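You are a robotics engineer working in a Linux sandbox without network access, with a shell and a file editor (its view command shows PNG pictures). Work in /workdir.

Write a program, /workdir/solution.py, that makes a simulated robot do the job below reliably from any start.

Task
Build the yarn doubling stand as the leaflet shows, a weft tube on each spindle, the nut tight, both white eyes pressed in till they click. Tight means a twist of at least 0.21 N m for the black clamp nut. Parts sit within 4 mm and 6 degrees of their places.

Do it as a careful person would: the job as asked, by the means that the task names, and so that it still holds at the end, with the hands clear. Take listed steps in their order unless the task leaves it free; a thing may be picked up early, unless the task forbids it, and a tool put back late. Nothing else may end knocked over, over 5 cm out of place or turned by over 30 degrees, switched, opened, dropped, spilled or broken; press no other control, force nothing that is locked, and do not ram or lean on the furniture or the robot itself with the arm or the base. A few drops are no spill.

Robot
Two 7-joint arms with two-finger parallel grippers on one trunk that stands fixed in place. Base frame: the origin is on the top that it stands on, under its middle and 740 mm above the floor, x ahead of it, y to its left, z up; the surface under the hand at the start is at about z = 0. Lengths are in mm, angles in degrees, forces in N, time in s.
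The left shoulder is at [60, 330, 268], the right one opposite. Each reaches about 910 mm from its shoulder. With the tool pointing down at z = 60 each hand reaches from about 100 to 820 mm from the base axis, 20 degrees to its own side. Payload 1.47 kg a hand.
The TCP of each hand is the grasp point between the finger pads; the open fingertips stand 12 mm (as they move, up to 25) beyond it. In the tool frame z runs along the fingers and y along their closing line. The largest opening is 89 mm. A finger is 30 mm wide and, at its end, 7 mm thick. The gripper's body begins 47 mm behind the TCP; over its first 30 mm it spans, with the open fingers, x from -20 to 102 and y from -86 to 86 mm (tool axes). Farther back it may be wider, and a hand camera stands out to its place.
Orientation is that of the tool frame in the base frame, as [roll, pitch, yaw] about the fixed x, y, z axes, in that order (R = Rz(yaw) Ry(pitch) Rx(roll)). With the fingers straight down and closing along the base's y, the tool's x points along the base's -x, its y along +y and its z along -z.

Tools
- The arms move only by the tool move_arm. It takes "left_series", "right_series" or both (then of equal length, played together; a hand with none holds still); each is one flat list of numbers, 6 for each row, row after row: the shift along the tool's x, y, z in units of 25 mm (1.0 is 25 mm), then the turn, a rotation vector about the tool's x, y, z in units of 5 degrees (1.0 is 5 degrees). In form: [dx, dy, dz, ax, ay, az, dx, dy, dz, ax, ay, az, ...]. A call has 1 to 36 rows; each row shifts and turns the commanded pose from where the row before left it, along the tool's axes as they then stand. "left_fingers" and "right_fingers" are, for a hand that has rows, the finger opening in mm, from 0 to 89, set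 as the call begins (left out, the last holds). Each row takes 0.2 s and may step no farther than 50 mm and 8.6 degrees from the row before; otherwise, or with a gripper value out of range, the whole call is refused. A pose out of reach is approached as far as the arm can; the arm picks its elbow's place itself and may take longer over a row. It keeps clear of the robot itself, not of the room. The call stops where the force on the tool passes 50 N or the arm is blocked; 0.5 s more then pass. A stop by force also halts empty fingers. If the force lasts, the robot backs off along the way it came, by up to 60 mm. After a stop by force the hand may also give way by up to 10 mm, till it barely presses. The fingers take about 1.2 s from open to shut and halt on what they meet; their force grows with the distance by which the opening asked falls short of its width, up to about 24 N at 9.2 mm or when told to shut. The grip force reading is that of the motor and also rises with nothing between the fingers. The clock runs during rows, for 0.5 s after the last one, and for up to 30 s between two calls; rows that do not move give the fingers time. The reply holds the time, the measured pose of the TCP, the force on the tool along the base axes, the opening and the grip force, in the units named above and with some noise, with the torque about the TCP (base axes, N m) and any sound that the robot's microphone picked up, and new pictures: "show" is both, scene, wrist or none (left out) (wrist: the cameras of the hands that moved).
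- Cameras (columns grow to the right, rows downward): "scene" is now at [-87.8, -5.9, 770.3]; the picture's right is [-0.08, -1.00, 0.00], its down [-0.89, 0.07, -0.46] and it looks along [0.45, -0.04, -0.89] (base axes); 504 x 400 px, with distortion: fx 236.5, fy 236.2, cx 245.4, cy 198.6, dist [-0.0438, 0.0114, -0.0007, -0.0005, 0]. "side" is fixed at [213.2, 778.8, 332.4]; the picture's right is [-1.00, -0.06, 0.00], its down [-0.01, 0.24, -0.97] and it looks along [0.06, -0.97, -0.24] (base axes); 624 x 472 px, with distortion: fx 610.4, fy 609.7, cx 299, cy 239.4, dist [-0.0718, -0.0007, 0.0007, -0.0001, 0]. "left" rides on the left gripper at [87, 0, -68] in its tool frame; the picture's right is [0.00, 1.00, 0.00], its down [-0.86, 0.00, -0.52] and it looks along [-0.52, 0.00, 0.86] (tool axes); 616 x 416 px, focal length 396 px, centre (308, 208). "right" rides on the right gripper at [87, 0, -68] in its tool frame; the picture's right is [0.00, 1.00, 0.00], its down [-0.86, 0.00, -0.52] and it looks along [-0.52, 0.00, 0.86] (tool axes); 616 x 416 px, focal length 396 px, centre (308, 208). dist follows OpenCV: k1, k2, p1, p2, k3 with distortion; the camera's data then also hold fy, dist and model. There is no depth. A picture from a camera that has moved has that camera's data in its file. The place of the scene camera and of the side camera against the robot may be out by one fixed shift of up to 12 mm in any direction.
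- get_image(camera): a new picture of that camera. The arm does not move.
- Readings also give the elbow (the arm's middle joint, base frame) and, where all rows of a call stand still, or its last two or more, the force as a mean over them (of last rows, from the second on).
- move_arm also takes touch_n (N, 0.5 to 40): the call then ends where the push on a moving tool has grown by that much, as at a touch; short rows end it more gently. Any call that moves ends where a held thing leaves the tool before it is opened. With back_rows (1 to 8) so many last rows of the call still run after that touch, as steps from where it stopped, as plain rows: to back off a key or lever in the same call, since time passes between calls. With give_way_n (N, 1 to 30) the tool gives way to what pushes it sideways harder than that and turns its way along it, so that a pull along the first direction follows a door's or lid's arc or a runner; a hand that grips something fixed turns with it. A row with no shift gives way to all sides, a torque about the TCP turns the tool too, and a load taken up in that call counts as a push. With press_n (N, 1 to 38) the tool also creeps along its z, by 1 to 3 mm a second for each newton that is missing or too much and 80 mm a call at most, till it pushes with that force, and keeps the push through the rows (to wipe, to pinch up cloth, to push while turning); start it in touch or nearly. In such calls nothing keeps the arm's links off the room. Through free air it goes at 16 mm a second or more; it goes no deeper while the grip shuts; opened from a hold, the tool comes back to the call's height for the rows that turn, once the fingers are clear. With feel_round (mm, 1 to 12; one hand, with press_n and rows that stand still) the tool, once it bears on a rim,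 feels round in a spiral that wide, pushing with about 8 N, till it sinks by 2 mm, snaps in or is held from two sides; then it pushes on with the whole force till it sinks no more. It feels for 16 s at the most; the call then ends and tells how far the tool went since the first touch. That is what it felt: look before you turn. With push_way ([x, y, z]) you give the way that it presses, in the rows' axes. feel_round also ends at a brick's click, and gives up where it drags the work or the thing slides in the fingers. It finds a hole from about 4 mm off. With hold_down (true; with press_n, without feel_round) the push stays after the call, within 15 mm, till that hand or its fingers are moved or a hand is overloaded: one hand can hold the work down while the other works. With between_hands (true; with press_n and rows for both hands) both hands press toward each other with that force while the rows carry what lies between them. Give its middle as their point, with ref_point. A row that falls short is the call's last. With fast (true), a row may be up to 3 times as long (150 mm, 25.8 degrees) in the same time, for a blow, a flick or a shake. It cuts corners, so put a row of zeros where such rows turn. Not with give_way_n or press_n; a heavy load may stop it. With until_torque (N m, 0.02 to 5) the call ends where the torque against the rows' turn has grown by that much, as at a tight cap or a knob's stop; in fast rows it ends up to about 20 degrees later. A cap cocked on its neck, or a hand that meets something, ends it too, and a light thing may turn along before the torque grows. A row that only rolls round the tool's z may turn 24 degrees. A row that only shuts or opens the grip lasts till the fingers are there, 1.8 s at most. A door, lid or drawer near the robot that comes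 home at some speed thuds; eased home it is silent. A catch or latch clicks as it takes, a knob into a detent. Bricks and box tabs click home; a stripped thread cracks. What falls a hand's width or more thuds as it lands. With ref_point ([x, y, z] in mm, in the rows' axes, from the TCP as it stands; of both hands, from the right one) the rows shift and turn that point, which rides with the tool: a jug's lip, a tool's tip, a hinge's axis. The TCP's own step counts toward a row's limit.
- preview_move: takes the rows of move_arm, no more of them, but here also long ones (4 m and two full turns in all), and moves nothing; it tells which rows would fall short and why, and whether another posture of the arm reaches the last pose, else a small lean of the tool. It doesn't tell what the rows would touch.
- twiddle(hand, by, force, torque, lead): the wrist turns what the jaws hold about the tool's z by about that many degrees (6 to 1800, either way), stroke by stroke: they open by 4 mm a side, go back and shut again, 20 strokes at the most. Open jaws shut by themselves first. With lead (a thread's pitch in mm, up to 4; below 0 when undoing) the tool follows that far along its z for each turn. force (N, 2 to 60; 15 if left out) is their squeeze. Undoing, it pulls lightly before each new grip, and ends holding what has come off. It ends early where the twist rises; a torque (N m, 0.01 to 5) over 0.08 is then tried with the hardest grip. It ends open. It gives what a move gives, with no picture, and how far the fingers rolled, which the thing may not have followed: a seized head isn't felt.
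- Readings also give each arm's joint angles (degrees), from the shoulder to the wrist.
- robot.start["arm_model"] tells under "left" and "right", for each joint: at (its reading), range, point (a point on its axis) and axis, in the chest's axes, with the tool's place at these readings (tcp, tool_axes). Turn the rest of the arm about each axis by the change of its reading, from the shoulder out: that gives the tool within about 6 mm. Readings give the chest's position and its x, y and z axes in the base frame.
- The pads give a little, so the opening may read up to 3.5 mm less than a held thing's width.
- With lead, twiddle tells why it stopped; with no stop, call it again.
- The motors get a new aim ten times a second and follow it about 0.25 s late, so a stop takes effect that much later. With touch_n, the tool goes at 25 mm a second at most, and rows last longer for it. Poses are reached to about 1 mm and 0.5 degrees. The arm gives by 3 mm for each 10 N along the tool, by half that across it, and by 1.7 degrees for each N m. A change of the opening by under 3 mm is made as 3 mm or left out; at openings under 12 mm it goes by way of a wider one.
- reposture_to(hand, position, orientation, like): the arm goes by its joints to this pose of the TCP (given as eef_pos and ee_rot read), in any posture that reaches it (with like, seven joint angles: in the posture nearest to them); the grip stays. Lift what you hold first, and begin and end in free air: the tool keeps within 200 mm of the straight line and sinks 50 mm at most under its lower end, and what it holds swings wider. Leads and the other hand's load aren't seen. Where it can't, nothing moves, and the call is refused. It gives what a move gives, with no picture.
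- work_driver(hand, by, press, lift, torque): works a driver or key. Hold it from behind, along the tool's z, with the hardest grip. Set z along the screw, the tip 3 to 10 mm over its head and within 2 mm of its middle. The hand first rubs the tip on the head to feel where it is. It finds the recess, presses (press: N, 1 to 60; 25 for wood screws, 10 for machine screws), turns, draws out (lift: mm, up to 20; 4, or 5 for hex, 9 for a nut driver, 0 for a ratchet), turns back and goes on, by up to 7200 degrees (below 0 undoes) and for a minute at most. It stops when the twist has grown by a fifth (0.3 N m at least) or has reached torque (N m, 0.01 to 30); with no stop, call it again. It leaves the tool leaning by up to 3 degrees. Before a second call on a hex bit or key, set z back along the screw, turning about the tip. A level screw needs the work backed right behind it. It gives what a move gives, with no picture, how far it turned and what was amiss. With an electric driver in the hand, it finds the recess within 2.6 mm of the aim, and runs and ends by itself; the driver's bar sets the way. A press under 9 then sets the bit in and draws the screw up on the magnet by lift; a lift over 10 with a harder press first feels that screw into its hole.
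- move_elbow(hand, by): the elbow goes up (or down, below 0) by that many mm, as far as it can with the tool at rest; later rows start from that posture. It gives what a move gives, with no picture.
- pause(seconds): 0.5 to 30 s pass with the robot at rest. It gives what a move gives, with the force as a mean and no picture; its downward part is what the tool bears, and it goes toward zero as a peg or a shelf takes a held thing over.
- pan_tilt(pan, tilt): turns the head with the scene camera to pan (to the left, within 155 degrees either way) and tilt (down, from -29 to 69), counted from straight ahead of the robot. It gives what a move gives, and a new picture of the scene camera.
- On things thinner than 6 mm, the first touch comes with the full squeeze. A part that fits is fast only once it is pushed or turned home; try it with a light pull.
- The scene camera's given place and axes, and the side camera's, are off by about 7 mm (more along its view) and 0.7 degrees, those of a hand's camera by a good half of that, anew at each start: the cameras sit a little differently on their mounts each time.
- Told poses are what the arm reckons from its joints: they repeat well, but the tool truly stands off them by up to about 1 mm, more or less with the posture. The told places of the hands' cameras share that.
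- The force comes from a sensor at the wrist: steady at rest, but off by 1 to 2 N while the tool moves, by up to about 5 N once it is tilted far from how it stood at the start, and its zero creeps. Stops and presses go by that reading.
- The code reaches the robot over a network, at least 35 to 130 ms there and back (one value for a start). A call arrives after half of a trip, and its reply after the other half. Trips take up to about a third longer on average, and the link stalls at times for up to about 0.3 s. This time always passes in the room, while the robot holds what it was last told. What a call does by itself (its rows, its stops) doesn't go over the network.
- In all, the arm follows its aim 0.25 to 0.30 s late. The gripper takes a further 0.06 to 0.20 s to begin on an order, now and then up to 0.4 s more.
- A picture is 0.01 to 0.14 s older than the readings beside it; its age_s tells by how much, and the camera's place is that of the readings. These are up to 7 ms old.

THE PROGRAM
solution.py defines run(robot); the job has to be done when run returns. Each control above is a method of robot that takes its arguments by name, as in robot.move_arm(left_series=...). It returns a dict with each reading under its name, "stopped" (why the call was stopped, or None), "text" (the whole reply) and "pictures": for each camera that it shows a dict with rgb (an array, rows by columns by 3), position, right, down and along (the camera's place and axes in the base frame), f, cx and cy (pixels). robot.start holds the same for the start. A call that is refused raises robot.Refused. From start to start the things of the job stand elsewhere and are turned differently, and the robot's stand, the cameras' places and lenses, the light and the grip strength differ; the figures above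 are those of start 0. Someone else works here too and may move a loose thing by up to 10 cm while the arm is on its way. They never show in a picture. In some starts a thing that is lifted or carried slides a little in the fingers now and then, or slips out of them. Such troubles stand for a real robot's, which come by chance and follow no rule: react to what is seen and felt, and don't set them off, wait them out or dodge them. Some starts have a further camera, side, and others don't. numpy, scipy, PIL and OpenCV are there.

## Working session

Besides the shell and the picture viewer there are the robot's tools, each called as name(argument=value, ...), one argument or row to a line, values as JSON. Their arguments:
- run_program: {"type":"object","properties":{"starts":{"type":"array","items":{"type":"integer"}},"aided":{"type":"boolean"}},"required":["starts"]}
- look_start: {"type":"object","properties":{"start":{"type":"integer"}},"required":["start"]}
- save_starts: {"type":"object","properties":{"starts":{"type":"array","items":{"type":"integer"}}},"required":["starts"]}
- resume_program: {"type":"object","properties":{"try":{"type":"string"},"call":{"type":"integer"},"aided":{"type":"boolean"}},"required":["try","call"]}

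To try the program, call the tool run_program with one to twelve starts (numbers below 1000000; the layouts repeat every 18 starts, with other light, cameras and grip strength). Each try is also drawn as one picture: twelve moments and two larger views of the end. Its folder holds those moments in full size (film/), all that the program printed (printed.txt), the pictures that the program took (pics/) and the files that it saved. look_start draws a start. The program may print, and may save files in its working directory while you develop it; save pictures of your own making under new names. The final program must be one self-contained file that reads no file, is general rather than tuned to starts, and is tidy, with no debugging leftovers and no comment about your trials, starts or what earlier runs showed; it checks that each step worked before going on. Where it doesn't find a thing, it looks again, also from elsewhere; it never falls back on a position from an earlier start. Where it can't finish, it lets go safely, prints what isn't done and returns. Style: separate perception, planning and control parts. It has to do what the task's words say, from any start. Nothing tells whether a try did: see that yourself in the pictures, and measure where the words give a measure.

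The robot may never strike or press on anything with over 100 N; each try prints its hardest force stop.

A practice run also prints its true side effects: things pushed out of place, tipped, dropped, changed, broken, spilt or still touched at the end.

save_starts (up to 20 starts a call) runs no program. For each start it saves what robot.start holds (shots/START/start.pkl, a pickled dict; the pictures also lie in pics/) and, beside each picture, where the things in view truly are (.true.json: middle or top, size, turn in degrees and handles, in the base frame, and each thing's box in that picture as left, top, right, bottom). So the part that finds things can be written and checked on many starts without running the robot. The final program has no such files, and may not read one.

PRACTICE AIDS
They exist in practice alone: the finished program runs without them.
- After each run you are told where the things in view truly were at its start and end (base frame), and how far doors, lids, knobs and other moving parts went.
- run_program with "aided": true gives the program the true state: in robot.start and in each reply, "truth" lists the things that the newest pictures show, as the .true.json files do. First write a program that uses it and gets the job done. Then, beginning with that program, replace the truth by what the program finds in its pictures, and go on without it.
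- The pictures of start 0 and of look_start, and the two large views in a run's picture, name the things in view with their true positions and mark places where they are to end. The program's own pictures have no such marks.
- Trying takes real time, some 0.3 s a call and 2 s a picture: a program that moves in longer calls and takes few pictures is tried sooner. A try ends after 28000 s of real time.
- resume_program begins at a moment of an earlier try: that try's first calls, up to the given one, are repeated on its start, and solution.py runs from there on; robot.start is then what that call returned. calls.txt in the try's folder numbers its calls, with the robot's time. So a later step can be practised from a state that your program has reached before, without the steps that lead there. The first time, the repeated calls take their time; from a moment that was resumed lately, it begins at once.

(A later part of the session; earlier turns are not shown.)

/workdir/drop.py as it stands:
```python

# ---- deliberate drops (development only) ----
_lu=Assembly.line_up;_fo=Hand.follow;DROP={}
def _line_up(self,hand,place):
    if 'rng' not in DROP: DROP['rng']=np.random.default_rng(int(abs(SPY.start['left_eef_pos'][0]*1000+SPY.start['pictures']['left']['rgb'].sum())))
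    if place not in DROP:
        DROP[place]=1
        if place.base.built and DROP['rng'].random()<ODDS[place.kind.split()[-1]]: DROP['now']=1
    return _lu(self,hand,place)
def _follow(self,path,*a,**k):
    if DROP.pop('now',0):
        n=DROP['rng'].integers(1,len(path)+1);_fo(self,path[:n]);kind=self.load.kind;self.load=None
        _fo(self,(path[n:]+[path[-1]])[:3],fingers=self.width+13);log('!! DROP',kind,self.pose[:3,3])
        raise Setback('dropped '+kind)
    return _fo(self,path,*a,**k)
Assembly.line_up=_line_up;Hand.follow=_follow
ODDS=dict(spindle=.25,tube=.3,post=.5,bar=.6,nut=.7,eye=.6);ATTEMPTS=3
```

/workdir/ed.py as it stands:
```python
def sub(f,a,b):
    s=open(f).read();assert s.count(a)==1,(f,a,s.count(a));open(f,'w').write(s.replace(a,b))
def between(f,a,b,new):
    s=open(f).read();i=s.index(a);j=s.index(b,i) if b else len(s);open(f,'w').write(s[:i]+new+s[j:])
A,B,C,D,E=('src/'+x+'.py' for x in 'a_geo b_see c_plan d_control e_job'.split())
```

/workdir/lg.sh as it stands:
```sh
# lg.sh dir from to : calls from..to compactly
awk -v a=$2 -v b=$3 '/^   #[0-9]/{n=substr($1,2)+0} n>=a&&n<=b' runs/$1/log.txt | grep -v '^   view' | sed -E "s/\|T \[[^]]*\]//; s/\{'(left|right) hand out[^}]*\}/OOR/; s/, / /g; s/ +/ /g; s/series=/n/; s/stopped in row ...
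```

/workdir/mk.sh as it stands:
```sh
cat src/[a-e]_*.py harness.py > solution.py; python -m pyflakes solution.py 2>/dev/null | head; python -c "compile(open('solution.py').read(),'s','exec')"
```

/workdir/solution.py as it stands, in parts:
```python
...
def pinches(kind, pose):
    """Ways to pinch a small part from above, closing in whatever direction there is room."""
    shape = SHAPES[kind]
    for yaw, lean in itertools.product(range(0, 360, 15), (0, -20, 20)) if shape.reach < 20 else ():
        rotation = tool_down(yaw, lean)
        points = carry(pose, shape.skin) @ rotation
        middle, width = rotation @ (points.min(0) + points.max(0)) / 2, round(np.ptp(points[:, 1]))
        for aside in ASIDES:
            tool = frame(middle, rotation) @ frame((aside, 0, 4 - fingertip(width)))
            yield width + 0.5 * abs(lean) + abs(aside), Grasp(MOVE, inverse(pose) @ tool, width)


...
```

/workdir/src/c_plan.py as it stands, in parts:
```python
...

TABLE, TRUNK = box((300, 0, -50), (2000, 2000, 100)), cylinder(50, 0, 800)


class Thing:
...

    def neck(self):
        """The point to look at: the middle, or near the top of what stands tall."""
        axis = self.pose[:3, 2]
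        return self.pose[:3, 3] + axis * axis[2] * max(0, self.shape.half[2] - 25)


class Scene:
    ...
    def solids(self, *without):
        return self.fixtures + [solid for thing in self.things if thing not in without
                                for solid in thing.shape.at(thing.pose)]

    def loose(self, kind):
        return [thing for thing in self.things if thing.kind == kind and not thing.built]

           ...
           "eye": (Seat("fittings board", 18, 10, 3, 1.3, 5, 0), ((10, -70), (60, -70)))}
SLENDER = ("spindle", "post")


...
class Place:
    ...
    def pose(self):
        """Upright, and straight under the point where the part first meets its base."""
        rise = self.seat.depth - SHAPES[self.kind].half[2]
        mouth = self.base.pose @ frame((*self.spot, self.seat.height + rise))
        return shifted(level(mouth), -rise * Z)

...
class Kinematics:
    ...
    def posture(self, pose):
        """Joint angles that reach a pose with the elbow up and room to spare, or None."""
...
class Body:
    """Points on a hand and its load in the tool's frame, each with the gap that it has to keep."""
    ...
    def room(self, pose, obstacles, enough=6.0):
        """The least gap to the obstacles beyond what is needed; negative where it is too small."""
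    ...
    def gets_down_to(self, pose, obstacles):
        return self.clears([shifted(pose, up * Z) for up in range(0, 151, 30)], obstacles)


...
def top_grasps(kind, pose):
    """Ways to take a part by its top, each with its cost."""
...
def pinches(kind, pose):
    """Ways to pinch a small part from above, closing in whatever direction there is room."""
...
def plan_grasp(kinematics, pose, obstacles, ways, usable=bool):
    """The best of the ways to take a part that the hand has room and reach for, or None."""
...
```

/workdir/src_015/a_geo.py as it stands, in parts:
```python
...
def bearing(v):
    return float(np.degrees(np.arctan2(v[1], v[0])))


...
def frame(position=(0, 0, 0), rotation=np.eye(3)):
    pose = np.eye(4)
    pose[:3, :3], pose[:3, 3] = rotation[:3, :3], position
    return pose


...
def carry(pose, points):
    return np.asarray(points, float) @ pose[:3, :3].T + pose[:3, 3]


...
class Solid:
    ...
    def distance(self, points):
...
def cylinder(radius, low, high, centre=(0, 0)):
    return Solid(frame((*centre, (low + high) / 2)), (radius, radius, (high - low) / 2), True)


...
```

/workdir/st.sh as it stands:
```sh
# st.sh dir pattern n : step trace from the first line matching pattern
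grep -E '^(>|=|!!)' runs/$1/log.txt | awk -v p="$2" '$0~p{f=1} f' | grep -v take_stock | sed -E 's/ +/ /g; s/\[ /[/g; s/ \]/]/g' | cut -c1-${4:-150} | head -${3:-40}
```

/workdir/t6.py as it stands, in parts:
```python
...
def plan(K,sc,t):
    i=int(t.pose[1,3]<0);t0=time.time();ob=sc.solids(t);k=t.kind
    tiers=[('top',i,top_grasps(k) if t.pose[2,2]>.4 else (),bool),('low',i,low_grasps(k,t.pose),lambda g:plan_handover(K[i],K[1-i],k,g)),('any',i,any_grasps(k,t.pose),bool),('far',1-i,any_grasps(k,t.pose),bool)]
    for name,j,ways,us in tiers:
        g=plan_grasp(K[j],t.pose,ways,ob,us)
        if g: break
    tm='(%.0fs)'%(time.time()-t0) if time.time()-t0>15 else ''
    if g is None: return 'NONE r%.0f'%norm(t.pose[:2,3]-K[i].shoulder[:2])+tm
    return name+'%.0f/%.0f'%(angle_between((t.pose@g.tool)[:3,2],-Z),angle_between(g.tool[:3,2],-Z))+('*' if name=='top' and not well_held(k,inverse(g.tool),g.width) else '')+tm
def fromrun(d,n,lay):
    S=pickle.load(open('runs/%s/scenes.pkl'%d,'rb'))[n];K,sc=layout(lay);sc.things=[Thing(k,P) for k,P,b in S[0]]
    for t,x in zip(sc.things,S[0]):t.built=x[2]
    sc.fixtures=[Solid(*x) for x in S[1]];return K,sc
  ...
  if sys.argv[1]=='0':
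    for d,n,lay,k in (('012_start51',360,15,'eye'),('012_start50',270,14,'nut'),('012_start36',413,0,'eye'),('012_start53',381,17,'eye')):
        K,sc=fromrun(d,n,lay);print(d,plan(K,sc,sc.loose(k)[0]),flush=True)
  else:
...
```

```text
= sits #536 v160 False r0.11 [16.4 -294.2 -196.5 0. 0.3 17.8] nut [385.5 -339.8 14.2] tilt 0.3 err [64.5 -108.8 3.2] tilt 33
= inspect #540 v162 True r0.75 nut [320.4 -230.6 10.8] tilt 31.5 err [-0.6 0.4 -0.2] tilt 33
== 68
> install #52 spindle 0
= inspect #57 v21 True r0.82 spindle [339.1 363. 68.] tilt 0.1 err [0.1 -0. 0.] tilt 0
= close_in #65 v22 r0.85 lean 0 open 14 spindle [338.8 362.9 68.] tilt 0.1 err [-0.2 -0.1 0.] tilt 0
> install #84 spindle 0
= inspect #88 v31 True r0.77 spindle [335.1 282.8 68.3] tilt 0.2 err [0.1 -0.2 0.3] tilt 0
= close_in #97 v32 r0.74 lean 0 open 14 spindle [335.2 282.9 68.3] tilt 0.1 err [0.2 -0.1 0.3] tilt 0
> install #120 purple tube 0
= inspect #124 v41 True r0.72 purple tube [390.9 276.4 41.5] tilt 10.4 err [0.9 0.4 0.5] tilt 11
= close_in #134 v42 r0.77 lean 0 open 14 purple tube [391.2 276.4 41.5] tilt 10.4 err [1.2 0.4 0.5] tilt 11
> install #158 orange tube 0
= inspect #162 v51 True r0.77 orange tube [204.2 263.7 43.5] tilt 0.7 err [0.2 -0.3 -0.5] tilt 0
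= close_in #170 v52 r0.78 lean 16 open 14 orange tube [204.4 263.4 43.6] tilt 0.7 err [0.4 -0.6 -0.4] tilt 0
> install #189 post 0
= inspect #194 v61 True r0.78 post [389.2 -300.3 108.3] tilt 0.0 err [-0.8 -0.3 -0.7] tilt 0
= close_in #205 v62 r0.81 lean 0 open 14 post [389.3 -300.4 108.4] tilt 0.3 err [-0.7 -0.4 -0.6] tilt 0
!! DROP post [237. 11.7 237.4]
!! SETBACK #210 line_up dropped post
> install #212 post 1
> sight_block #216
= sits #224 v70 False r0.26 [152.2 -310. -4.1 0.2 -0.2 -112.8] post [389.3 -300.4 108.4] tilt 0.3 err [141.3 -419.4 77.4] tilt 103
> survey #224 0
= inspect #243 v78 True r0.86 post [248.9 118.9 31.3] tilt 103.2 err [0.9 -0.1 0.3] tilt 103
= close_in #252 v79 r0.98 lean 120 open 14 post [249. 119.3 31.5] tilt 103.4 err [1. -0.7 0.5] tilt 103
> hand_over #255
= close_in #269 v83 r0.71 lean 0 open 14 post [391.3 -0.8 377.3] tilt 30.1 err [0.3 -0.8 1.3] tilt 30
> install #295 bar 0
= inspect #299 v91 True r0.91 bar [413.4 -233.9 14.] tilt 0.5 err [-0.6 -0.9 0.] tilt 0
= close_in #309 v92 r0.96 lean 0 open 7 bar [413.1 -234.1 13.9] tilt 0.5 err [-0.9 -0.1 -0.1] tilt 0
> install #332 nut 0
= inspect #336 v101 True r0.73 nut [190.6 -305. 10.9] tilt 31.1 err [0.6 -1. 0.9] tilt 31
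= close_in #346 v102 r0.78 lean 60 open 14 nut [190.6 -304.7 10.8] tilt 31.1 err [0.6 0.3 0.8] tilt 30
> put_down #349
= inspect #359 v106 True r0.73 nut [342. -96.7 8.] tilt 0.8 err [-0. -0.7 0.] tilt 0
= close_in #367 v107 r0.72 lean 0 open 14 nut [341.6 -96.8 8.] tilt 0.7 err [-0.4 -0.8 0.] tilt 0
!! DROP nut [342.6 -95.9 271.8]
!! SETBACK #372 line_up dropped nut
> install #374 nut 1
> sight_block #379
= sits #387 v115 False r0.15 [103.9 -105.8 -202.4 -0.4 0.6 -21.8] nut [341.6 -96.8 8.] tilt 0.7 err [-0.4 -1.8 0.] tilt 0
> survey #387 0
= inspect #406 v123 True r0.75 nut [342.1 -95.8 7.8] tilt 0.2 err [0.1 -0.8 -0.2] tilt 0
= close_in #415 v124 r0.69 lean 0 open 14 nut [342.1 -95.8 7.9] tilt 0.2 err [-0.9 -0.8 -0.1] tilt 1
> tighten #430 nut
> install #443 eye 0
= inspect #447 v133 True r0.67 eye [283.2 -247. 16.] tilt 4.4 err [-0.8 -1. 0.] tilt 0
= close_in #456 v134 r0.69 lean 0 open 14 eye [283. -247.3 16.1] tilt 4.1 err [-1. -0.3 0.1] tilt 1
!! DROP eye [287.5 -245.3 188.6]
!! SETBACK #461 line_up dropped eye
> install #463 eye 1
> sight_block #467
= sits #475 v142 False r0.13 [-29.8 -286.3 -186.4 4.5 3.3 148.8] eye [283. -247.3 16.1] tilt 4.1 err [6. -8.3 1.1] tilt 59
> survey #475 0
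= inspect #495 v150 True r0.82 eye [276.3 -239.3 14.9] tilt 59.7 err [-0.7 -0.3 -0.1] tilt 59
= close_in #506 v151 r0.86 lean 48 open 14 eye [276.1 -239.1 14.9] tilt 59.8 err [0.1 -0.1 -0.1] tilt 60
> put_down #509
= inspect #520 v155 True r0.87 eye [335.7 -98.9 9.4] tilt 59.7 err [0.7 -0.9 0.4] tilt 59
= close_in #528 v156 r0.94 lean 48 open 14 eye [335.3 -99. 9.4] tilt 59.8 err [0.3 0. 0.4] tilt 59
> put_down #531
= inspect #541 v160 True r0.87 eye [335.6 -98. 9.8] tilt 59.5 err [0.6 -1. 0.8] tilt 59
= close_in #549 v161 r0.93 lean 48 open 14 eye [335.3 -98. 9.7] tilt 59.6 err [0.3 -0. 0.7] tilt 59
== 69
> install #52 spindle 0
= inspect #56 v21 True r0.77 spindle [385.8 344.6 68.7] tilt 0.2 err [0.8 0.6 0.7] tilt 0
= close_in #64 v22 r0.81 lean 0 open 14 spindle [385.6 344.5 68.7] tilt 0.1 err [0.6 0.5 0.7] tilt 0
> install #86 spindle 0
= inspect #90 v31 True r0.75 spindle [371.7 265.4 68.3] tilt 0.3 err [0.7 -0.6 0.3] tilt 0
= close_in #100 v32 r0.72 lean 0 open 14 spindle [372. 265.8 68.3] tilt 0.0 err [1. -0.2 0.3] tilt 0
> install #123 purple tube 0
= inspect #127 v41 True r0.76 purple tube [259.6 267.2 44.2] tilt 0.4 err [0.6 -0.8 0.2] tilt 0
= close_in #138 v42 r0.74 lean 0 open 14 purple tube [259.7 267.2 44.3] tilt 0.5 err [0.7 0.2 0.3] tilt 0
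> install #162 orange tube 0
= inspect #166 v51 True r0.71 orange tube [429.7 273.1 41.8] tilt 11.2 err [0.7 0.1 0.8] tilt 11
= close_in #174 v52 r0.79 lean 0 open 14 orange tube [430. 273.3 41.9] tilt 10.7 err [1. 0.3 0.9] tilt 11
!! DROP orange tube [393.3 230.9 226.5]
!! SETBACK #179 line_up dropped orange tube
> install #181 orange tube 1
> sight_block #186
= sits #194 v60 False r0.08 [194.3 208.6 -30. 2.3 10.5 5.8] orange tube [430. 273.3 41.9] tilt 10.7 err [-47. -49.7 17.9] tilt 90
> survey #194 0
= inspect #213 v68 True r0.64 orange tube [478. 322.9 24.6] tilt 89.2 err [1. -0.1 0.6] tilt 90
= close_in #224 v69 r0.61 lean 90 open 14 orange tube [478.2 323. 24.6] tilt 89.3 err [1.2 1. 0.6] tilt 90
> hand_over #227
= close_in #239 v73 r0.82 lean 0 open 14 orange tube [389.2 -1.9 376.2] tilt 60.3 err [0.2 -0.9 1.2] tilt 60
> install #266 post 0
= inspect #270 v81 True r0.78 post [434.2 -318.7 108.7] tilt 0.1 err [0.2 0.3 -0.3] tilt 0
= close_in #279 v82 r0.79 lean 0 open 14 post [434.3 -318.5 108.8] tilt 0.1 err [-0.7 0.5 -0.2] tilt 0
!! DROP post [340.5 -35.6 234.3]
!! SETBACK #284 line_up dropped post
> install #286 post 1
> sight_block #291
= sits #299 v90 False r0.10 [119.6 -369.2 -3.7 -0.1 -0.1 94.] post [434.3 -318.5 108.8] tilt 0.1 err [165.3 -254.5 97.8] tilt 90
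> survey #299 0
= inspect #318 v98 True r0.76 post [268.9 -63. 13.1] tilt 90.5 err [-0.1 1. 2.1] tilt 90
= close_in #327 v99 r0.93 lean 90 open 14 post [269. -64.1 12.8] tilt 90.6 err [-0. -0.1 1.8] tilt 90
> hand_over #330
= close_in #343 v103 r0.79 lean 0 open 14 post [389.5 1.8 375.7] tilt 30.4 err [-0.5 -0.2 -0.3] tilt 30
> install #369 bar 0
= inspect #375 v111 True r0.93 bar [367.5 -179.1 13.5] tilt 10.4 err [-0.5 -0.1 0.5] tilt 10
= close_in #383 v112 r0.95 lean 0 open 14 bar [367.3 -179.2 13.3] tilt 10.4 err [-0.7 -0.2 0.3] tilt 10
> install #403 nut 0
= inspect #407 v121 True r0.87 nut [335.1 -303.8 14.4] tilt 0.4 err [-0.9 0.2 0.4] tilt 0
= close_in #417 v122 r0.79 lean 0 open 14 nut [335.3 -303.8 14.4] tilt 0.4 err [-0.7 -0.8 0.4] tilt 0
> tighten #432 nut
> install #447 eye 0
= inspect #451 v131 True r0.87 eye [415.8 -260.5 16.7] tilt 0.3 err [-0.2 0.5 0.7] tilt 0
= close_in #460 v132 r0.87 lean 0 open 14 eye [416.1 -260.3 16.8] tilt 0.3 err [-0.9 0.7 0.8] tilt 1
!! DROP eye [272.8 -5.2 228.1]
!! SETBACK #465 line_up dropped eye
> install #467 eye 1
> sight_block #471
= sits #479 v140 False r0.17 [182. -324.8 -186.7 0.4 0. 107.1] eye [416.1 -260.3 16.8] tilt 0.3 err [186.1 48.7 6.8] tilt 90
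> survey #479 0
= inspect #500 v148 True r0.79 eye [392.5 -42.7 9.9] tilt 57.8 err [-0.5 0.3 0.9] tilt 58
!! SETBACK #501 install there is no room to take hold of the eye
> install #501 eye 2
> sight_block #505
= sits #513 v154 False r0.17 [158.4 -107.2 -193.7 -68.1 -16. -112.5] eye [392.5 -42.7 9.9] tilt 57.8 err [-0.5 0.3 0.9] tilt 58
= inspect #520 v156 True r0.84 eye [392.1 -42.4 9.4] tilt 57.7 err [-0.9 0.6 0.4] tilt 58
!! SETBACK #521 install there is no room to take hold of the eye
```

```bash
cd /workdir; python - <<'E'
exec(open('ed.py').read())
sub(C,'''    def neck(self):''','''    def stands_tall(self):
        return self.kind in SLENDER and abs(self.pose[2, 2]) > 0.9

    def neck(self):''')
sub(C,'SLENDER = ("spindle", "post")\n','')
sub(C,'cylinder(50, 0, 800)\n','cylinder(50, 0, 800)\nSLENDER = ("spindle", "post")\n')
s=open('t6.py').read()
s=s.replace("top_grasps(k) if t.pose[2,2]>.4 else ()","top_grasps(k,t.pose)").replace("('far',1-i","('pinch',i,pinches(k,t.pose),bool),('far',1-i").replace("plan_grasp(K[j],t.pose,ways,ob,us)","plan_grasp(K[j],t.pose,ob,ways,us)").replace("in (('012_start51'","in (('015_start68',495,14,'eye'),('015_start69',500,15,'eye'),('012_start51'").replace("print(d,plan(K,sc,sc.loose(k)[0])","print(d,[plan(K,sc,t) for t in sc.loose(k)]")
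open('t6.py','w').write(s)
E
(timeout 500 python t6.py 1 >o1.txt 2>&1 &); timeout 200 python t6.py 0; timeout 350 python t6.py 2; cat o1.txt
```

```text
015_start68 ['top16/48*', 'top13/0']
015_start69 ['any12/100', 'NONE r439']
012_start51 ['any20/110']
012_start50 ['any29/60']
012_start36 ['top44/16*']
012_start53 ['low20/160']
eye|any10/80|low0/90|any30/60|any20/90|low0/90|any44/50|far20/90|low31/100|any30/60|low0/90|low10/100|any20/70|low10/90|low20/90
eye|any32/90|top26/48*|any21/80|top44/16*|top43/16|top11/48|top11/48|top43/16*|top11/48|any31/90|top43/16*|any31/90|any31/90|top43/16*
eye|low20/160|top24/24|low10/170|top24/24|low10/170|top0/0|low0/180|top0/0|low20/160|top16/16|low0/180|top16/16|low0/180|top16/16
nut|low20/160|low10/90|top16/32*|low0/180|any30/120|top32/0|low10/170|low0/90|top32/0|low0/180|low10/100|top32/0*|low10/170|low0/90
spindle|any10/100|far0/90|low0/90|far0/90|any40/50|far10/80|far0/90|far10/80|far0/90|low0/90|low0/90|NONE r159|low0/90|any10/80
post|any0/90|low40/130|low0/90|low0/90|any40/50|any20/110|low20/110|any30/60|any40/50|low40/130|any0/90|any40/50|low0/90|any30/60
```

```bash
cd /workdir; python - <<'E'
exec(open('t6.py').read().split("if __name__")[0])
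K,sc=fromrun('015_start69',500,15);t=sc.loose('eye')[1];ob=sc.solids(t);print(K[1].shoulder)
for x in sc.things: print(x.kind,x.pose[:3,3],round(bearing(x.pose[:3,0])))
n=0
for c,g in sorted(pinches('eye',t.pose),key=lambda w:w[0]):
    P=t.pose@g.tool;r=Body(g.width).room(P,ob);
    if r>=0:
        j=K[1].posture(P);n+=1
        if n<12:print(round(c),round(bearing(P[:3,0])),P[:3,2],round(r,1),round(Body(g.width+7).room(P,ob),1),j,Body(g.width+7).gets_down_to(P@frame((0,0,-35)),ob))
print(n)
E
```

```text
[  60.  -329.8  268. ]
spindle [393.41  38.14  72.19] 170
spindle [233.85  64.06  72.48] 170
purple tube [392.53  37.91  72.24] 170
orange tube [233.52  64.    72.24] 170
post [313.25  50.66 112.81] 171
bar [313.29  51.12 195.52] 171
nut [313.65  51.25 211.11] 171
block [314.77  50.38  17.  ] 171
fittings board [ 362.84 -272.7     0.  ] -95
weft board [334.48 312.41  -0.01] -100
eye [ 230.68 -309.6    11.89] -96
eye [392.52 -42.68   9.86] 49
0
```

```bash
cd /workdir; python - <<'E'
exec(open('t6.py').read().split("if __name__")[0])
K,sc=fromrun('015_start69',500,15);t=sc.loose('eye')[1];ob=sc.solids(t)
for c,g in sorted(pinches('eye',t.pose),key=lambda w:w[0]):
    P=t.pose@g.tool
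    if abs(bearing(P[:3,0])+105)<1 and P[2,2]<-.99:
        b=Body(g.width);print(P[:3,3],g.width,[min((round(s.distance(carry(P,p)).min()-gap,1),i) for i,s in enumerate(ob)) for p,gap in b.groups])
E
```

```text
[394.85 -41.38  32.82] 23 [(np.float64(-6.3), 21), (np.float64(6.9), 21), (np.float64(-4.9), 10)]
[396.4  -35.58  32.82] 23 [(np.float64(-12.2), 21), (np.float64(6.9), 21), (np.float64(-5.0), 10)]
[393.3  -47.17  32.82] 23 [(np.float64(-0.3), 21), (np.float64(7.0), 21), (np.float64(-4.9), 10)]
[397.7  -30.75  32.82] 23 [(np.float64(-16.1), 21), (np.float64(6.9), 21), (np.float64(-6.4), 5)]
[392.   -52.    32.82] 23 [(np.float64(4.7), 21), (np.float64(8.7), 21), (np.float64(-1.3), 9)]
```

```bash
cd /workdir; python - <<'E'
exec(open('ed.py').read())
sub(C,'''    for yaw, lean in itertools.product(range(0, 360, 15), (0, -20, 20)) if shape.reach < 20 else ():
''','''    if shape.reach > 20:
        return
    for yaw, lean in itertools.product(range(0, 360, 12), range(-24, 25, 6)):
''')
E
timeout 200 python t6.py 0 | head -2; sh mk.sh; cat drop.py >> solution.py
```

```text
015_start68 ['top16/48*', 'top13/0']
015_start69 ['any12/100', 'pinch6/62']Traceback (most recent call last):
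  File "/workdir/t6.py", line 18, in <module>
    K,sc=fromrun(d,n,lay);print(d,[plan(K,sc,t) for t in sc.loose(k)],flush=True)
                          ~~~~~^^^^^^^^^^^^^^^^^^^^^^^^^^^^^^^^^^^^^^^^^^^^^^^^^^
BrokenPipeError: [Errno 32] Broken pipe
Exception ignored on flushing sys.stdout:
BrokenPipeError: [Errno 32] Broken pipe
```

run_program(
  starts=[68,69,62,71],
  aided=true,
)

```text
start 68: the program ran to its end; ended at 1744 s after 701 calls; force stops 0; side effects: none; picture: runs/016_start68/film.png
truly, at the start (base frame, mm): dark oak block middle [237.0, 11.0, 17.0], turned 21.0 degrees; steel spindle middle [339.0, 363.0, 68.0], turned -93.0 degrees; orange weft tube middle [205.0, 264.0, 44.0], turned 27.0 degrees; steel spindle middle [335.0, 283.0, 68.0], turned -93.0 degrees; purple weft tube middle [390.0, 276.0, 41.0], turned 15.0 degrees; square post middle [390.0, -300.0, 109.0], turned -92.0 degrees; guide bar middle [414.0, -233.0, 14.0], turned 7.0 degrees; black clamp nut middle [190.0, -304.0, 10.0], turned 85.0 degrees; white thread eye middle [284.0, -246.0, 16.0], turned -67.0 degrees; white thread eye middle [227.0, -237.0, 17.0], turned -133.0 degrees; fittings board middle [316.0, -257.0, 13.0], turned -92.0 degrees; doubling stand leaflet middle [560.0, 50.0, 133.0], turned -90.0 degrees; weft board middle [292.0, 325.0, 14.0], turned -93.0 degrees
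truly, at the end (base frame, mm): dark oak block middle [237.0, 11.0, 17.0], turned 21.0 degrees; steel spindle middle [161.0, -18.0, 72.0], turned -144.0 degrees; orange weft tube middle [311.0, 40.0, 72.0], turned -34.0 degrees; steel spindle middle [311.0, 39.0, 72.0], turned -114.0 degrees; purple weft tube middle [163.0, -18.0, 72.0], turned 1.0 degrees; square post middle [237.0, 11.0, 113.0], turned 111.0 degrees; guide bar middle [237.0, 11.0, 195.0], turned 21.0 degrees; black clamp nut middle [237.0, 11.0, 210.0], turned 127.0 degrees; white thread eye middle [311.0, 40.0, 203.0], turned -8.0 degrees; white thread eye middle [162.0, -18.0, 203.0], turned 139.0 degrees; weft board middle [292.0, 325.0, 14.0], turned -93.0 degrees; fittings board middle [316.0, -257.0, 13.0], turned -92.0 degrees; blue towel middle [240.0, 616.0, 26.0], its own corners [[184.0, 530.0, 9.0], [217.0, 585.0, 1.0], [275.0, 700.0, 1.0], [180.0, 580.0, 14.0]], 16% lying open
Setback: dropped post.
Setback: dropped nut.
Setback: dropped eye.
Setback: dropped eye.
The stand is built.

start 69: the program ran to its end; ended at 1707 s after 714 calls; force stops 0; side effects: none; picture: runs/016_start69/film.png
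truly, at the start (base frame, mm): dark oak block middle [314.0, 51.0, 17.0], turned 171.0 degrees; steel spindle middle [385.0, 344.0, 68.0], turned -100.0 degrees; orange weft tube middle [429.0, 273.0, 41.0], turned -169.0 degrees; steel spindle middle [371.0, 266.0, 68.0], turned -100.0 degrees; purple weft tube middle [259.0, 268.0, 44.0], turned 31.0 degrees; square post middle [434.0, -319.0, 109.0], turned -96.0 degrees; guide bar middle [368.0, -179.0, 13.0], turned 2.0 degrees; black clamp nut middle [335.0, -304.0, 14.0], turned 144.0 degrees; white thread eye middle [416.0, -261.0, 16.0], turned -100.0 degrees; white thread eye middle [230.0, -309.0, 10.0], turned -93.0 degrees; fittings board middle [364.0, -271.0, 13.0], turned -96.0 degrees; doubling stand leaflet middle [609.0, 14.0, 133.0], turned -91.0 degrees; weft board middle [334.0, 313.0, 14.0], turned -100.0 degrees
truly, at the end (base frame, mm): dark oak block middle [314.0, 51.0, 17.0], turned 170.0 degrees; steel spindle middle [393.0, 38.0, 72.0], turned -114.0 degrees; orange weft tube middle [235.0, 63.0, 72.0], turned 172.0 degrees; steel spindle middle [235.0, 64.0, 72.0], turned 71.0 degrees; purple weft tube middle [393.0, 39.0, 72.0], turned 39.0 degrees; square post middle [314.0, 51.0, 113.0], turned -9.0 degrees; guide bar middle [314.0, 51.0, 195.0], turned -9.0 degrees; black clamp nut middle [314.0, 51.0, 210.0], turned 175.0 degrees; white thread eye middle [235.0, 64.0, 203.0], turned 49.0 degrees; white thread eye middle [393.0, 38.0, 203.0], turned 101.0 degrees; weft board middle [334.0, 313.0, 14.0], turned -100.0 degrees; blue towel middle [290.0, 566.0, 26.0], its own corners [[234.0, 480.0, 9.0], [267.0, 535.0, 1.0], [325.0, 650.0, 1.0], [230.0, 530.0, 14.0]], 16%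 lying open; fittings board middle [364.0, -271.0, 13.0], turned -96.0 degrees
Setback: dropped spindle.
Setback: there is no room to take hold of the spindle.
Setback: dropped bar.
Setback: dropped eye.
Setback: the eye is not in its hole.
The stand is built.

start 62: the program ran to its end; ended at 553 s after 220 calls; force stops 0; side effects: none; picture: runs/016_start62/film.png
truly, at the start (base frame, mm): dark oak block middle [334.0, 7.0, 17.0], turned -119.0 degrees; steel spindle middle [375.0, 349.0, 68.0], turned -68.0 degrees; orange weft tube middle [306.0, 351.0, 44.0], turned -147.0 degrees; steel spindle middle [406.0, 275.0, 68.0], turned -68.0 degrees; purple weft tube middle [443.0, 325.0, 41.0], turned -162.0 degrees; square post middle [442.0, -320.0, 109.0], turned -88.0 degrees; guide bar middle [238.0, -275.0, 12.0], turned -93.0 degrees; black clamp nut middle [344.0, -211.0, 14.0], turned 44.0 degrees; white thread eye middle [346.0, -343.0, 16.0], turned 87.0 degrees; white thread eye middle [400.0, -349.0, 16.0], turned -51.0 degrees; weft board middle [349.0, 295.0, 14.0], turned -68.0 degrees; doubling stand leaflet middle [611.0, 14.0, 133.0], turned -90.0 degrees; fittings board middle [365.0, -283.0, 13.0], turned -88.0 degrees
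truly, at the end (base frame, mm): dark oak block middle [334.0, 7.0, 17.0], turned -119.0 degrees; steel spindle middle [295.0, -63.0, 72.0], turned -98.0 degrees; orange weft tube middle [306.0, 351.0, 44.0], turned -147.0 degrees; steel spindle middle [446.0, -434.0, 4.0], turned -90.0 degrees; purple weft tube middle [492.0, 271.0, 38.0], turned -158.0 degrees; square post middle [442.0, -320.0, 109.0], turned -88.0 degrees; guide bar middle [238.0, -275.0, 12.0], turned -93.0 degrees; black clamp nut middle [344.0, -211.0, 14.0], turned 44.0 degrees; white thread eye middle [346.0, -343.0, 16.0], turned 87.0 degrees; white thread eye middle [400.0, -349.0, 16.0], turned -51.0 degrees; weft board middle [349.0, 295.0, 14.0], turned -68.0 degrees; blue towel middle [290.0, 566.0, 26.0], its own corners [[234.0, 480.0, 9.0], [267.0, 535.0, 1.0], [325.0, 650.0, 1.0], [230.0, 530.0, 14.0]], 16% lying open; fittings board middle [365.0, -283.0, 13.0], turned -88.0 degrees
Setback: dropped spindle.
Setback: there is no room to take hold of the spindle.
Setback: there is no room to take hold of the spindle.
Setback: there is no room to take hold of the spindle.
Stopped, as the spindle could not be fitted. Not done: spindle, purple tube, orange tube, post, bar, nut, eye, eye.

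start 71: the program ran to its end; ended at 994 s after 413 calls; force stops 0; side effects: none; picture: runs/016_start71/film.png
truly, at the start (base frame, mm): dark oak block middle [301.0, -30.0, 17.0], turned 46.0 degrees; steel spindle middle [352.0, 333.0, 68.0], turned -69.0 degrees; orange weft tube middle [431.0, 288.0, 41.0], turned 0.0 degrees; steel spindle middle [381.0, 259.0, 68.0], turned -69.0 degrees; purple weft tube middle [256.0, 279.0, 44.0], turned -87.0 degrees; square post middle [435.0, -320.0, 109.0], turned -90.0 degrees; guide bar middle [360.0, -225.0, 14.0], turned 0.0 degrees; black clamp nut middle [446.0, -268.0, 14.0], turned -99.0 degrees; white thread eye middle [349.0, -277.0, 16.0], turned -59.0 degrees; white thread eye middle [203.0, -308.0, 10.0], turned -58.0 degrees; doubling stand leaflet middle [610.0, 0.0, 133.0], turned -90.0 degrees; weft board middle [324.0, 280.0, 14.0], turned -69.0 degrees; fittings board middle [360.0, -280.0, 13.0], turned -90.0 degrees
truly, at the end (base frame, mm): dark oak block middle [301.0, -30.0, 17.0], turned 46.0 degrees; steel spindle middle [357.0, 27.0, 72.0], turned -89.0 degrees; orange weft tube middle [356.0, 27.0, 72.0], turned -86.0 degrees; steel spindle middle [246.0, -88.0, 72.0], turned -89.0 degrees; purple weft tube middle [247.0, -90.0, 72.0], turned -85.0 degrees; square post middle [301.0, -31.0, 113.0], turned -44.0 degrees; guide bar middle [362.0, -88.0, 8.0], turned 45.0 degrees; black clamp nut middle [446.0, -268.0, 14.0], turned -99.0 degrees; white thread eye middle [349.0, -277.0, 16.0], turned -59.0 degrees; white thread eye middle [203.0, -308.0, 10.0], turned -58.0 degrees; fittings board middle [360.0, -280.0, 13.0], turned -90.0 degrees; blue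 towel middle [290.0, 566.0, 26.0], its own corners [[234.0, 480.0, 9.0], [267.0, 535.0, 1.0], [325.0, 650.0, 1.0], [230.0, 530.0, 14.0]], 16% lying open; weft board middle [324.0, 280.0, 14.0], turned -69.0 degrees
Setback: the orange tube slipped out of the fingers.
Setback: dropped orange tube.
Setback: dropped bar.
Setback: there is no room to take hold of the bar.
Setback: there is no room to take hold of the bar.
Stopped, as the bar could not be fitted. Not done: bar, nut, eye, eye.
```

```bash
cd /workdir; sh st.sh 016_start62 'DROP' 12; sh st.sh 016_start69 'DROP sp' 40 | grep -E 'inspect|SETB|close_in'; sh st.sh 016_start69 'DROP eye' 60 | grep -v check_hold | head -30; grep take_stock runs/016_start62/log.txt | cut -c1-300
```

```text
!! DROP spindle [303.8 -35.5 175.8]
!! SETBACK #65 line_up dropped spindle
> let_go #65
> install #67 spindle 1
> sight_block #71
= find_block #75 v28 block [333.8 6.5 17.] tilt 0.0 err [-0.2 -0.5 -0.] tilt 0 yaw 60.9
= sits #79 v30 False r0.18 [111. 338. -3.5 -0.2 0.2 -128.5] spindle [405.8 274.6 68.5] tilt 0.3 err [30.8 -74.4 0.5] tilt 0
> survey #79 0
= find_block #95 v36 block [333.5 6.5 17.] tilt 0.0 err [-0.5 -0.5 0.] tilt 0 yaw 60.8
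= inspect #100 v38 True r0.78 spindle [375.2 348.9 68.1] tilt 0.0 err [0.2 -0.1 0.1] tilt 0
> pick #100
= close_in #109 v39 r0.71 F lean 0 open 14 spindle [375.2 349. 68.1] tilt 0.1 err [0.2 0. 0.1] tilt 0
!! SETBACK #100 line_up dropped spindle
= inspect #133 v48 True r0.59 spindle [253.4 193.4 4.1] tilt 89.9 err [0.4 -0.6 0.1] tilt 90
!! SETBACK #134 pick there is no room to take hold of the spindle
= inspect #150 v56 True r0.60 spindle [252.9 193.6 4.] tilt 90.0 err [-0.1 -0.4 0.] tilt 90
= close_in #158 v57 r0.55 M lean 90 open 14 spindle [252.9 193.6 4.] tilt 90.0 err [-0.1 -0.4 0.] tilt 90
= inspect #171 v61 True r0.69 spindle [416.2 460.1 4.] tilt 90.0 err [0.2 0.1 0.] tilt 90
= close_in #184 v62 r0.60 P lean 90 open 7 spindle [416.1 460.9 4.] tilt 90.0 err [0.1 -0.1 0.] tilt 90
= close_in #200 v66 r0.75 F lean 0 open 14 spindle [390.1 0.7 375.3] tilt 29.6 err [0.1 -0.3 1.3] tilt 30
!! DROP eye [298.9 -51.2 202.2]
!! SETBACK #484 line_up dropped eye
> let_go #484
> install #486 eye 1
> sight_block #490
= find_block #494 v148 block [314.5 50.5 17.] tilt 0.0 err [0.5 -0.5 -0.] tilt 0 yaw 170.5
= sits #498 v150 False r0.16 [180.7 -325.2 -187.1 -0.6 0.3 -159.4] eye [415.6 -260.5 16.5] tilt 0.5 err [67.6 -130.5 7.5] tilt 59
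> survey #498 0
= find_block #513 v156 block [312.6 50.7 17.] tilt 0.0 err [-1.4 -0.3 0.] tilt 0 yaw 170.5
= inspect #517 v158 True r0.90 eye [348. -130.6 8.9] tilt 59.6 err [-0. -0.6 -0.1] tilt 59
> pick #517
= close_in #530 v159 r0.73 F lean 48 open 14 eye [347.8 -130.1 9.1] tilt 59.6 err [-0.2 -0.1 0.1] tilt 59
= line_up #535 v162 r0.67 bar [311.8 51.6 195.2] tilt 0.2 err [-2.2 -0.4 0.2] tilt 0
= enter #579 v167 True [1.1 -1.1 4.5] F[-0.6 0.3 0.7]
= push_home #581 v168 True [0.8 -0.6 2.8] F[-1. 0.2 1.9]
> sight_block #589
= find_block #593 v172 block [313.6 50.5 17.] tilt 0.0 err [-0.4 -0.5 -0.] tilt 0 yaw 170.8
= sits #598 v174 False r0.83 [-0.2 0.1 2.8 -0.1 -0.2 -110.1] eye [233.6 63.8 206.3] tilt 0.2 err [-2.4 -1.2 2.3] tilt 0
!! SETBACK #598 install the eye is not in its hole
> let_go #598
> install #600 eye 2
= sits #604 v176 True r0.82 [2.1 0.3 1.3 0.4 0.2 -0.] eye [235.8 64.1 204.8] tilt 0.4 err [-0.2 -0.9 0.8] tilt 0
> click_in #604
= sits #619 v178 True r0.47 [2.2 0.4 -0. 0.4 0.8 -0.] eye [236. 64.2 203.4] tilt 0.9 err [-0. 0.2 0.4] tilt 0
> install #619 eye 0
= inspect #624 v180 True r0.83 eye [230.2 -308.5 10.8] tilt 89.6 err [0.2 0.5 0.8] tilt 90
> pick #624
= close_in #632 v181 r0.81 M lean 110 open 14 eye [230.2 -308.5 10.9] tilt 89.7 err [0.2 0.5 0.9] tilt 90
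> put_down #635
= inspect #645 v185 True r0.82 eye [209.3 -71.6 10.5] tilt 90.2 err [-0.7 -0.6 0.5] tilt 90
= take_stock #48 v19 []oran[306 350  43] purp[443 325  42] fitt[ 366 -284    0] weft[348 295   0] spin[375 348  68] spin[406 275  68] post[ 442 -319  109] bar[ 239 -276   12] nut[ 345 -211   14] eye[ 401 -348   16] eye[ 347 -343   18]
= take_stock #95 v36 []oran[306 350  43] purp[492 271  38] fitt[ 365 -284    0] weft[348 295   0] spin[375 349  68] post[ 442 -319  109] bar[ 238 -276   12] nut[ 345 -211   14] eye[ 346 -343   17] eye[ 401 -349   17] spin[301 -23  40]
```

```bash
cd /workdir; sh st.sh 016_start62 'install #1[2-4]' 24 | grep -v -E 'find_block|sight|let_go'; sh lg.sh 016_start69 533 586 | cut -c1-130 | grep -v -E ' r n1 '; cat sv.py
```

```text
> install #132 spindle 0
= inspect #137 v48 True r0.66 spindle [300.9 -24.5 38.1] tilt 89.9 err [-1.1 -0.5 0.1] tilt 90
> pick #137
!! SETBACK #138 pick there is no room to take hold of the spindle
> install #138 spindle 1
= sits #150 v54 False r0.17 [-71.3 -101.4 -33.9 67.5 93.8 -112.7] spindle [300.9 -24.5 38.1] tilt 89.9 err [-1.1 -0.5 0.1] tilt 90
= inspect #155 v56 True r0.70 spindle [301.1 -23.8 38.] tilt 90.0 err [-0.9 0.2 0.] tilt 90
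> pick #155
!! SETBACK #156 pick there is no room to take hold of the spindle
> install #156 spindle 2
= sits #169 v62 False r0.17 [-71.6 -100.9 -34. -86.6 25. -10.3] spindle [301.1 -23.8 38.] tilt 90.0 err [-0.9 0.2 0.] tilt 90
= inspect #174 v64 True r0.63 spindle [302.1 -23.3 39.2] tilt 88.8 err [0.1 0.7 1.2] tilt 90
> pick #174
= close_in #183 v65 r0.62 M lean 90 open 7 spindle [301.4 -23.5 39.2] tilt 88.9 err [-0.6 -0.5 1.2] tilt 90
= check_hold #184 v66 [0.2 0.1 22.8] [-57.3 -0.1] r0.64 w8.1 err [-0.3 -0.3 1.2] tilt 90
= check_hold #186 v67 [0.3 0.1 22.8] [-57.3 0.1] r0.76 w8.1 err [0.1 -0.2 1.5] tilt 90
> put_down #186
= inspect #197 v69 True r0.63 spindle [446.3 -433.3 4.] tilt 90.0 err [0.3 -0.3 0.] tilt 90
 #533 1356.1 r n2 [362.3 -136.0 75.8] F [-0.4 0.5 0.6] w 20.3 [178.4 11.8 -24.9] [ 26 0 2 143 12 45 44]
= check_hold #533 v161 [-11.2 -0. 24.4] [41.8 0. ] r0.53 w20.3 err [-0.4 0.1 0.2] tilt 59
 #534 1363.0 r n27 [227.7 55.9 268.2] F [-0.1 0.3 0.6] w 20.3 [-179.9 -47.0 70.9] [ 67 -35 3 163 25 5 -25]
 #535 1364.2 r n2 [227.9 55.8 268.3] F [-0.2 0.3 0.6] w 20.3 [-179.9 -47.0 70.8] [ 67 -35 3 163 25 5 -25]
= check_hold #535 v162 [-11. 0. 24.2] [42.2 0. ] r0.83 w20.3 err [ 0.2 -0.6 -0.2] tilt 1
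= line_up #535 v162 r0.67 bar [311.8 51.6 195.2] tilt 0.2 err [-2.2 -0.4 0.2] tilt 0
 #536 1366.8 r touch_n=8 n7 [228.2 55.0 241.0] F [-0.4 0.4 0.6] w 20.3 [179.7 -47.5 71.1] [ 73 -31 -2 166 27 -3 -27]
 #542 1372.2 r n2 [229.1 55.1 241.3] F [-0.3 0.2 0.8] w 20.3 [179.7 -47.6 71.1] [ 74 -31 -2 166 27 -3 -27]
= check_hold #542 v163 [-10.9 -0. 24. ] [42.4 0.1] r0.83 w20.3 err [-0.4 -0.1 0.1] tilt 0
 #543 1375.5 r touch_n=5 n15 [229.1 55.6 237.7] F [-0.8 0.2 1.4] w 20.3 STOP 12: touch [179.8 -47.6 71.1] [ 75 -30 -3 166 27 -4 -2
 #544 1376.6 r n2 [229.9 55.8 241.2] F [-0.5 0.2 0.8] w 20.3 [179.7 -47.6 71.1] [ 74 -30 -2 166 27 -3 -27]
 #545 1377.6 r touch_n=8 n2 [230.0 55.7 241.3] F [-0.5 0.1 0.7] w 20.3 [179.7 -47.6 71.1] [ 74 -30 -2 166 27 -3 -27]
 #551 1383.1 r n2 [230.0 55.7 241.3] F [-0.5 0.1 0.7] w 20.3 [179.7 -47.6 71.1] [ 74 -30 -2 166 27 -3 -27]
= check_hold #551 v164 [-10.8 -0. 23.9] [42.5 0.1] r0.82 w20.3 err [-0.5 -0.5 1.2] tilt 0
 #552 1386.7 r touch_n=5 n15 [229.0 56.1 237.2] F [-1.1 0.5 2.1] w 20.3 STOP 12: touch [179.9 -47.9 71.1] [ 76 -30 -4 166 27 -5 -2
 #553 1387.9 r n3 [229.7 55.6 241.8] F [-0.4 0.2 0.6] w 20.3 [179.9 -47.8 71.1] [ 74 -31 -3 166 27 -4 -28]
 #554 1389.0 r touch_n=8 n2 [229.6 53.0 241.7] F [-0.3 0.4 0.5] w 20.3 [179.9 -47.8 71.1] [ 74 -31 -3 166 27 -3 -28]
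 #560 1394.3 r n2 [229.8 53.5 241.8] F [-0.4 0.4 0.5] w 20.3 [179.9 -47.8 71.1] [ 74 -31 -3 166 27 -3 -28]
= check_hold #560 v165 [-10.7 -0. 23.8] [42.4 0.2] r0.81 w20.3 err [ 0.2 -0.6 0.9] tilt 0
 #561 1398.0 r touch_n=5 n15 [228.5 53.5 237.1] F [-0.7 0.4 2.0] w 20.3 STOP 13: touch [179.9 -47.8 71.1] [ 75 -30 -4 167 27 -5 -2
 #562 1399.3 r n3 [229.1 53.7 242.2] F [-0.6 0.2 1.2] w 20.3 [179.9 -47.9 71.1] [ 74 -31 -3 166 27 -4 -27]
 #563 1400.3 r touch_n=8 n2 [229.1 54.7 241.6] F [-0.5 0.3 0.7] w 20.3 [179.9 -47.8 71.1] [ 74 -31 -3 166 27 -4 -27]
 #569 1405.6 r n2 [229.1 55.8 241.5] F [-0.5 0.2 0.8] w 20.3 [179.9 -47.8 71.1] [ 74 -31 -3 166 27 -4 -27]
= check_hold #569 v166 [-10.6 -0. 23.8] [42.4 0.2] r0.82 w20.3 err [-0.5 -0.3 0.7] tilt 0
 #570 1409.2 r touch_n=5 n15 [228.3 54.8 237.7] F [-0.9 0.5 2.0] w 20.3 STOP 13: touch [179.9 -47.8 71.1] [ 75 -30 -4 166 27 -5 -2
 #571 1410.3 r n2 [228.3 54.6 240.8] F [-0.5 0.1 0.6] w 20.3 [179.9 -47.8 71.1] [ 74 -31 -3 166 27 -4 -27]
 #572 1411.3 r touch_n=8 n2 [230.3 54.7 240.8] F [-0.4 0.2 0.6] w 20.3 [179.9 -47.8 71.1] [ 75 -31 -4 166 27 -4 -28]
 #578 1416.6 r n2 [230.5 54.9 240.4] F [-0.5 0.1 0.4] w 20.3 [179.9 -47.8 71.1] [ 75 -31 -4 166 27 -4 -28]
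= check_hold #578 v167 [-10.6 -0. 23.7] [42.4 0.3] r0.82 w20.3 err [-0.1 -0.2 0.6] tilt 0
 #579 1420.8 r touch_n=5 n15 [230.5 53.5 231.8] F [-0.6 0.3 0.7] w 20.3 [179.9 -47.8 71.1] [ 77 -29 -6 167 27 -6 -28]
= enter #579 v167 True [ 1.1 -1.1 4.5] F[-0.6 0.3 0.7]
 #580 1423.3 r touch_n=7 n13 [230.1 54.0 230.1] F [-1.0 0.2 2.0] w 20.3 STOP 10: touch [179.5 -47.5 71.4] [ 77 -29 -5 167 27 -6 -2
 #581 1424.3 r n2 [230.1 54.1 230.1] F [-1.0 0.2 1.9] w 20.3 [179.5 -47.5 71.4] [ 77 -29 -5 167 27 -6 -28]
= check_hold #581 v168 [-10.6 -0. 23.7] [42.4 0.3] r0.79 w20.3 err [-0.4 -1.2 1.3] tilt 0
= push_home #581 v168 True [ 0.8 -0.6 2.8] F[-1. 0.2 1.9]
 #582 1426.1 r fingers=33.3 n1 [230.1 54.0 230.0] F [-0.7 0.2 1.0] w 33.6 [179.5 -47.5 71.4] [ 77 -29 -5 167 27 -6 -28]
 #584 1429.4 r n9 [213.4 5.4 276.8] F [-0.7 0.2 0.7] w 33.6 [179.5 -47.5 71.4] [ 63 -52 4 171 24 15 -24]
 #585 1431.3 r fingers=89.0 n1 [213.5 5.5 276.9] F [-0.6 0.4 0.7] w 88.7 [179.5 -47.5 71.4] [ 63 -52 4 171 24 15 -24]
 #586 1434.6 r n13 [234.6 64.4 281.3] F [-0.3 0.2 0.6] w 88.7 [-179.9 0.0 21.6] [ 36 -10 28 118 5 71 40]
# sv.py dir:view[,view..] ... : shows views; held part overlaid; z suffix zooms
exec(open('dev.py').read())
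ims=[]
for a in sys.argv[2:]:
    d,l=a.split(':');t,R=pickle.load(open(glob.glob('runs/'+d)[-1]+'/rec.pkl','rb'))
    for i in l.split(','):
        r=R[int(i.rstrip('z'))];c=dict(r['pic']);c['rgb']=cv2.imdecode(c['rgb'],1);cam=Camera();cam.mount=r['mount'];v=View(c,cam,frame(r['p'],r['R']),r['w'])
        it=[(SHAPES[r['tag'][5:]],v.tool@r['hold'])] if 'hold' in r else [(SHAPES[k],P) for k,P in r.get('show',[])]
        im=overlay(v,it,it[0][1][:3,3] if it else carry(v.tool,(0,0,55)),max(it[0][0].reach*1.1,28) if it else 45,330,gamma=.7) if i[-1]=='z' else overlay(v,it,out=490,gamma=.8)
        cv2.putText(im,i,(3,14),0,.5,(0,255,255));ims.append(im)
sheet(ims,int(sys.argv[1]))
```

```bash
cd /workdir; python sv.py 4 016_start69:169z,170z,173z,174z,175z,176z,177z,178z; sh st.sh 016_start62 'inspect #197' 8
```

```text
= inspect #197 v69 True r0.63 spindle [446.3 -433.3 4.] tilt 90.0 err [0.3 -0.3 0.] tilt 90
> pick #197
= close_in #206 v70 r0.54 M lean 90 open 7 spindle [446.5 -433.4 4.] tilt 89.9 err [0.5 -0.4 0.] tilt 90
= check_hold #207 v71 [0.2 -0.4 22.8] [-57.3 -0.5] r0.65 w8.1 err [0.5 0.4 0.] tilt 90
= check_hold #209 v72 [0.1 -0. 22.8] [-57.3 0.1] r0.73 w8.1 err [-0.1 -0.1 0.3] tilt 90
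> put_down #209
= inspect #219 v74 True r0.64 spindle [446.1 -436.3 4.1] tilt 89.9 err [0.1 -2.3 0.1] tilt 90
> pick #219
```

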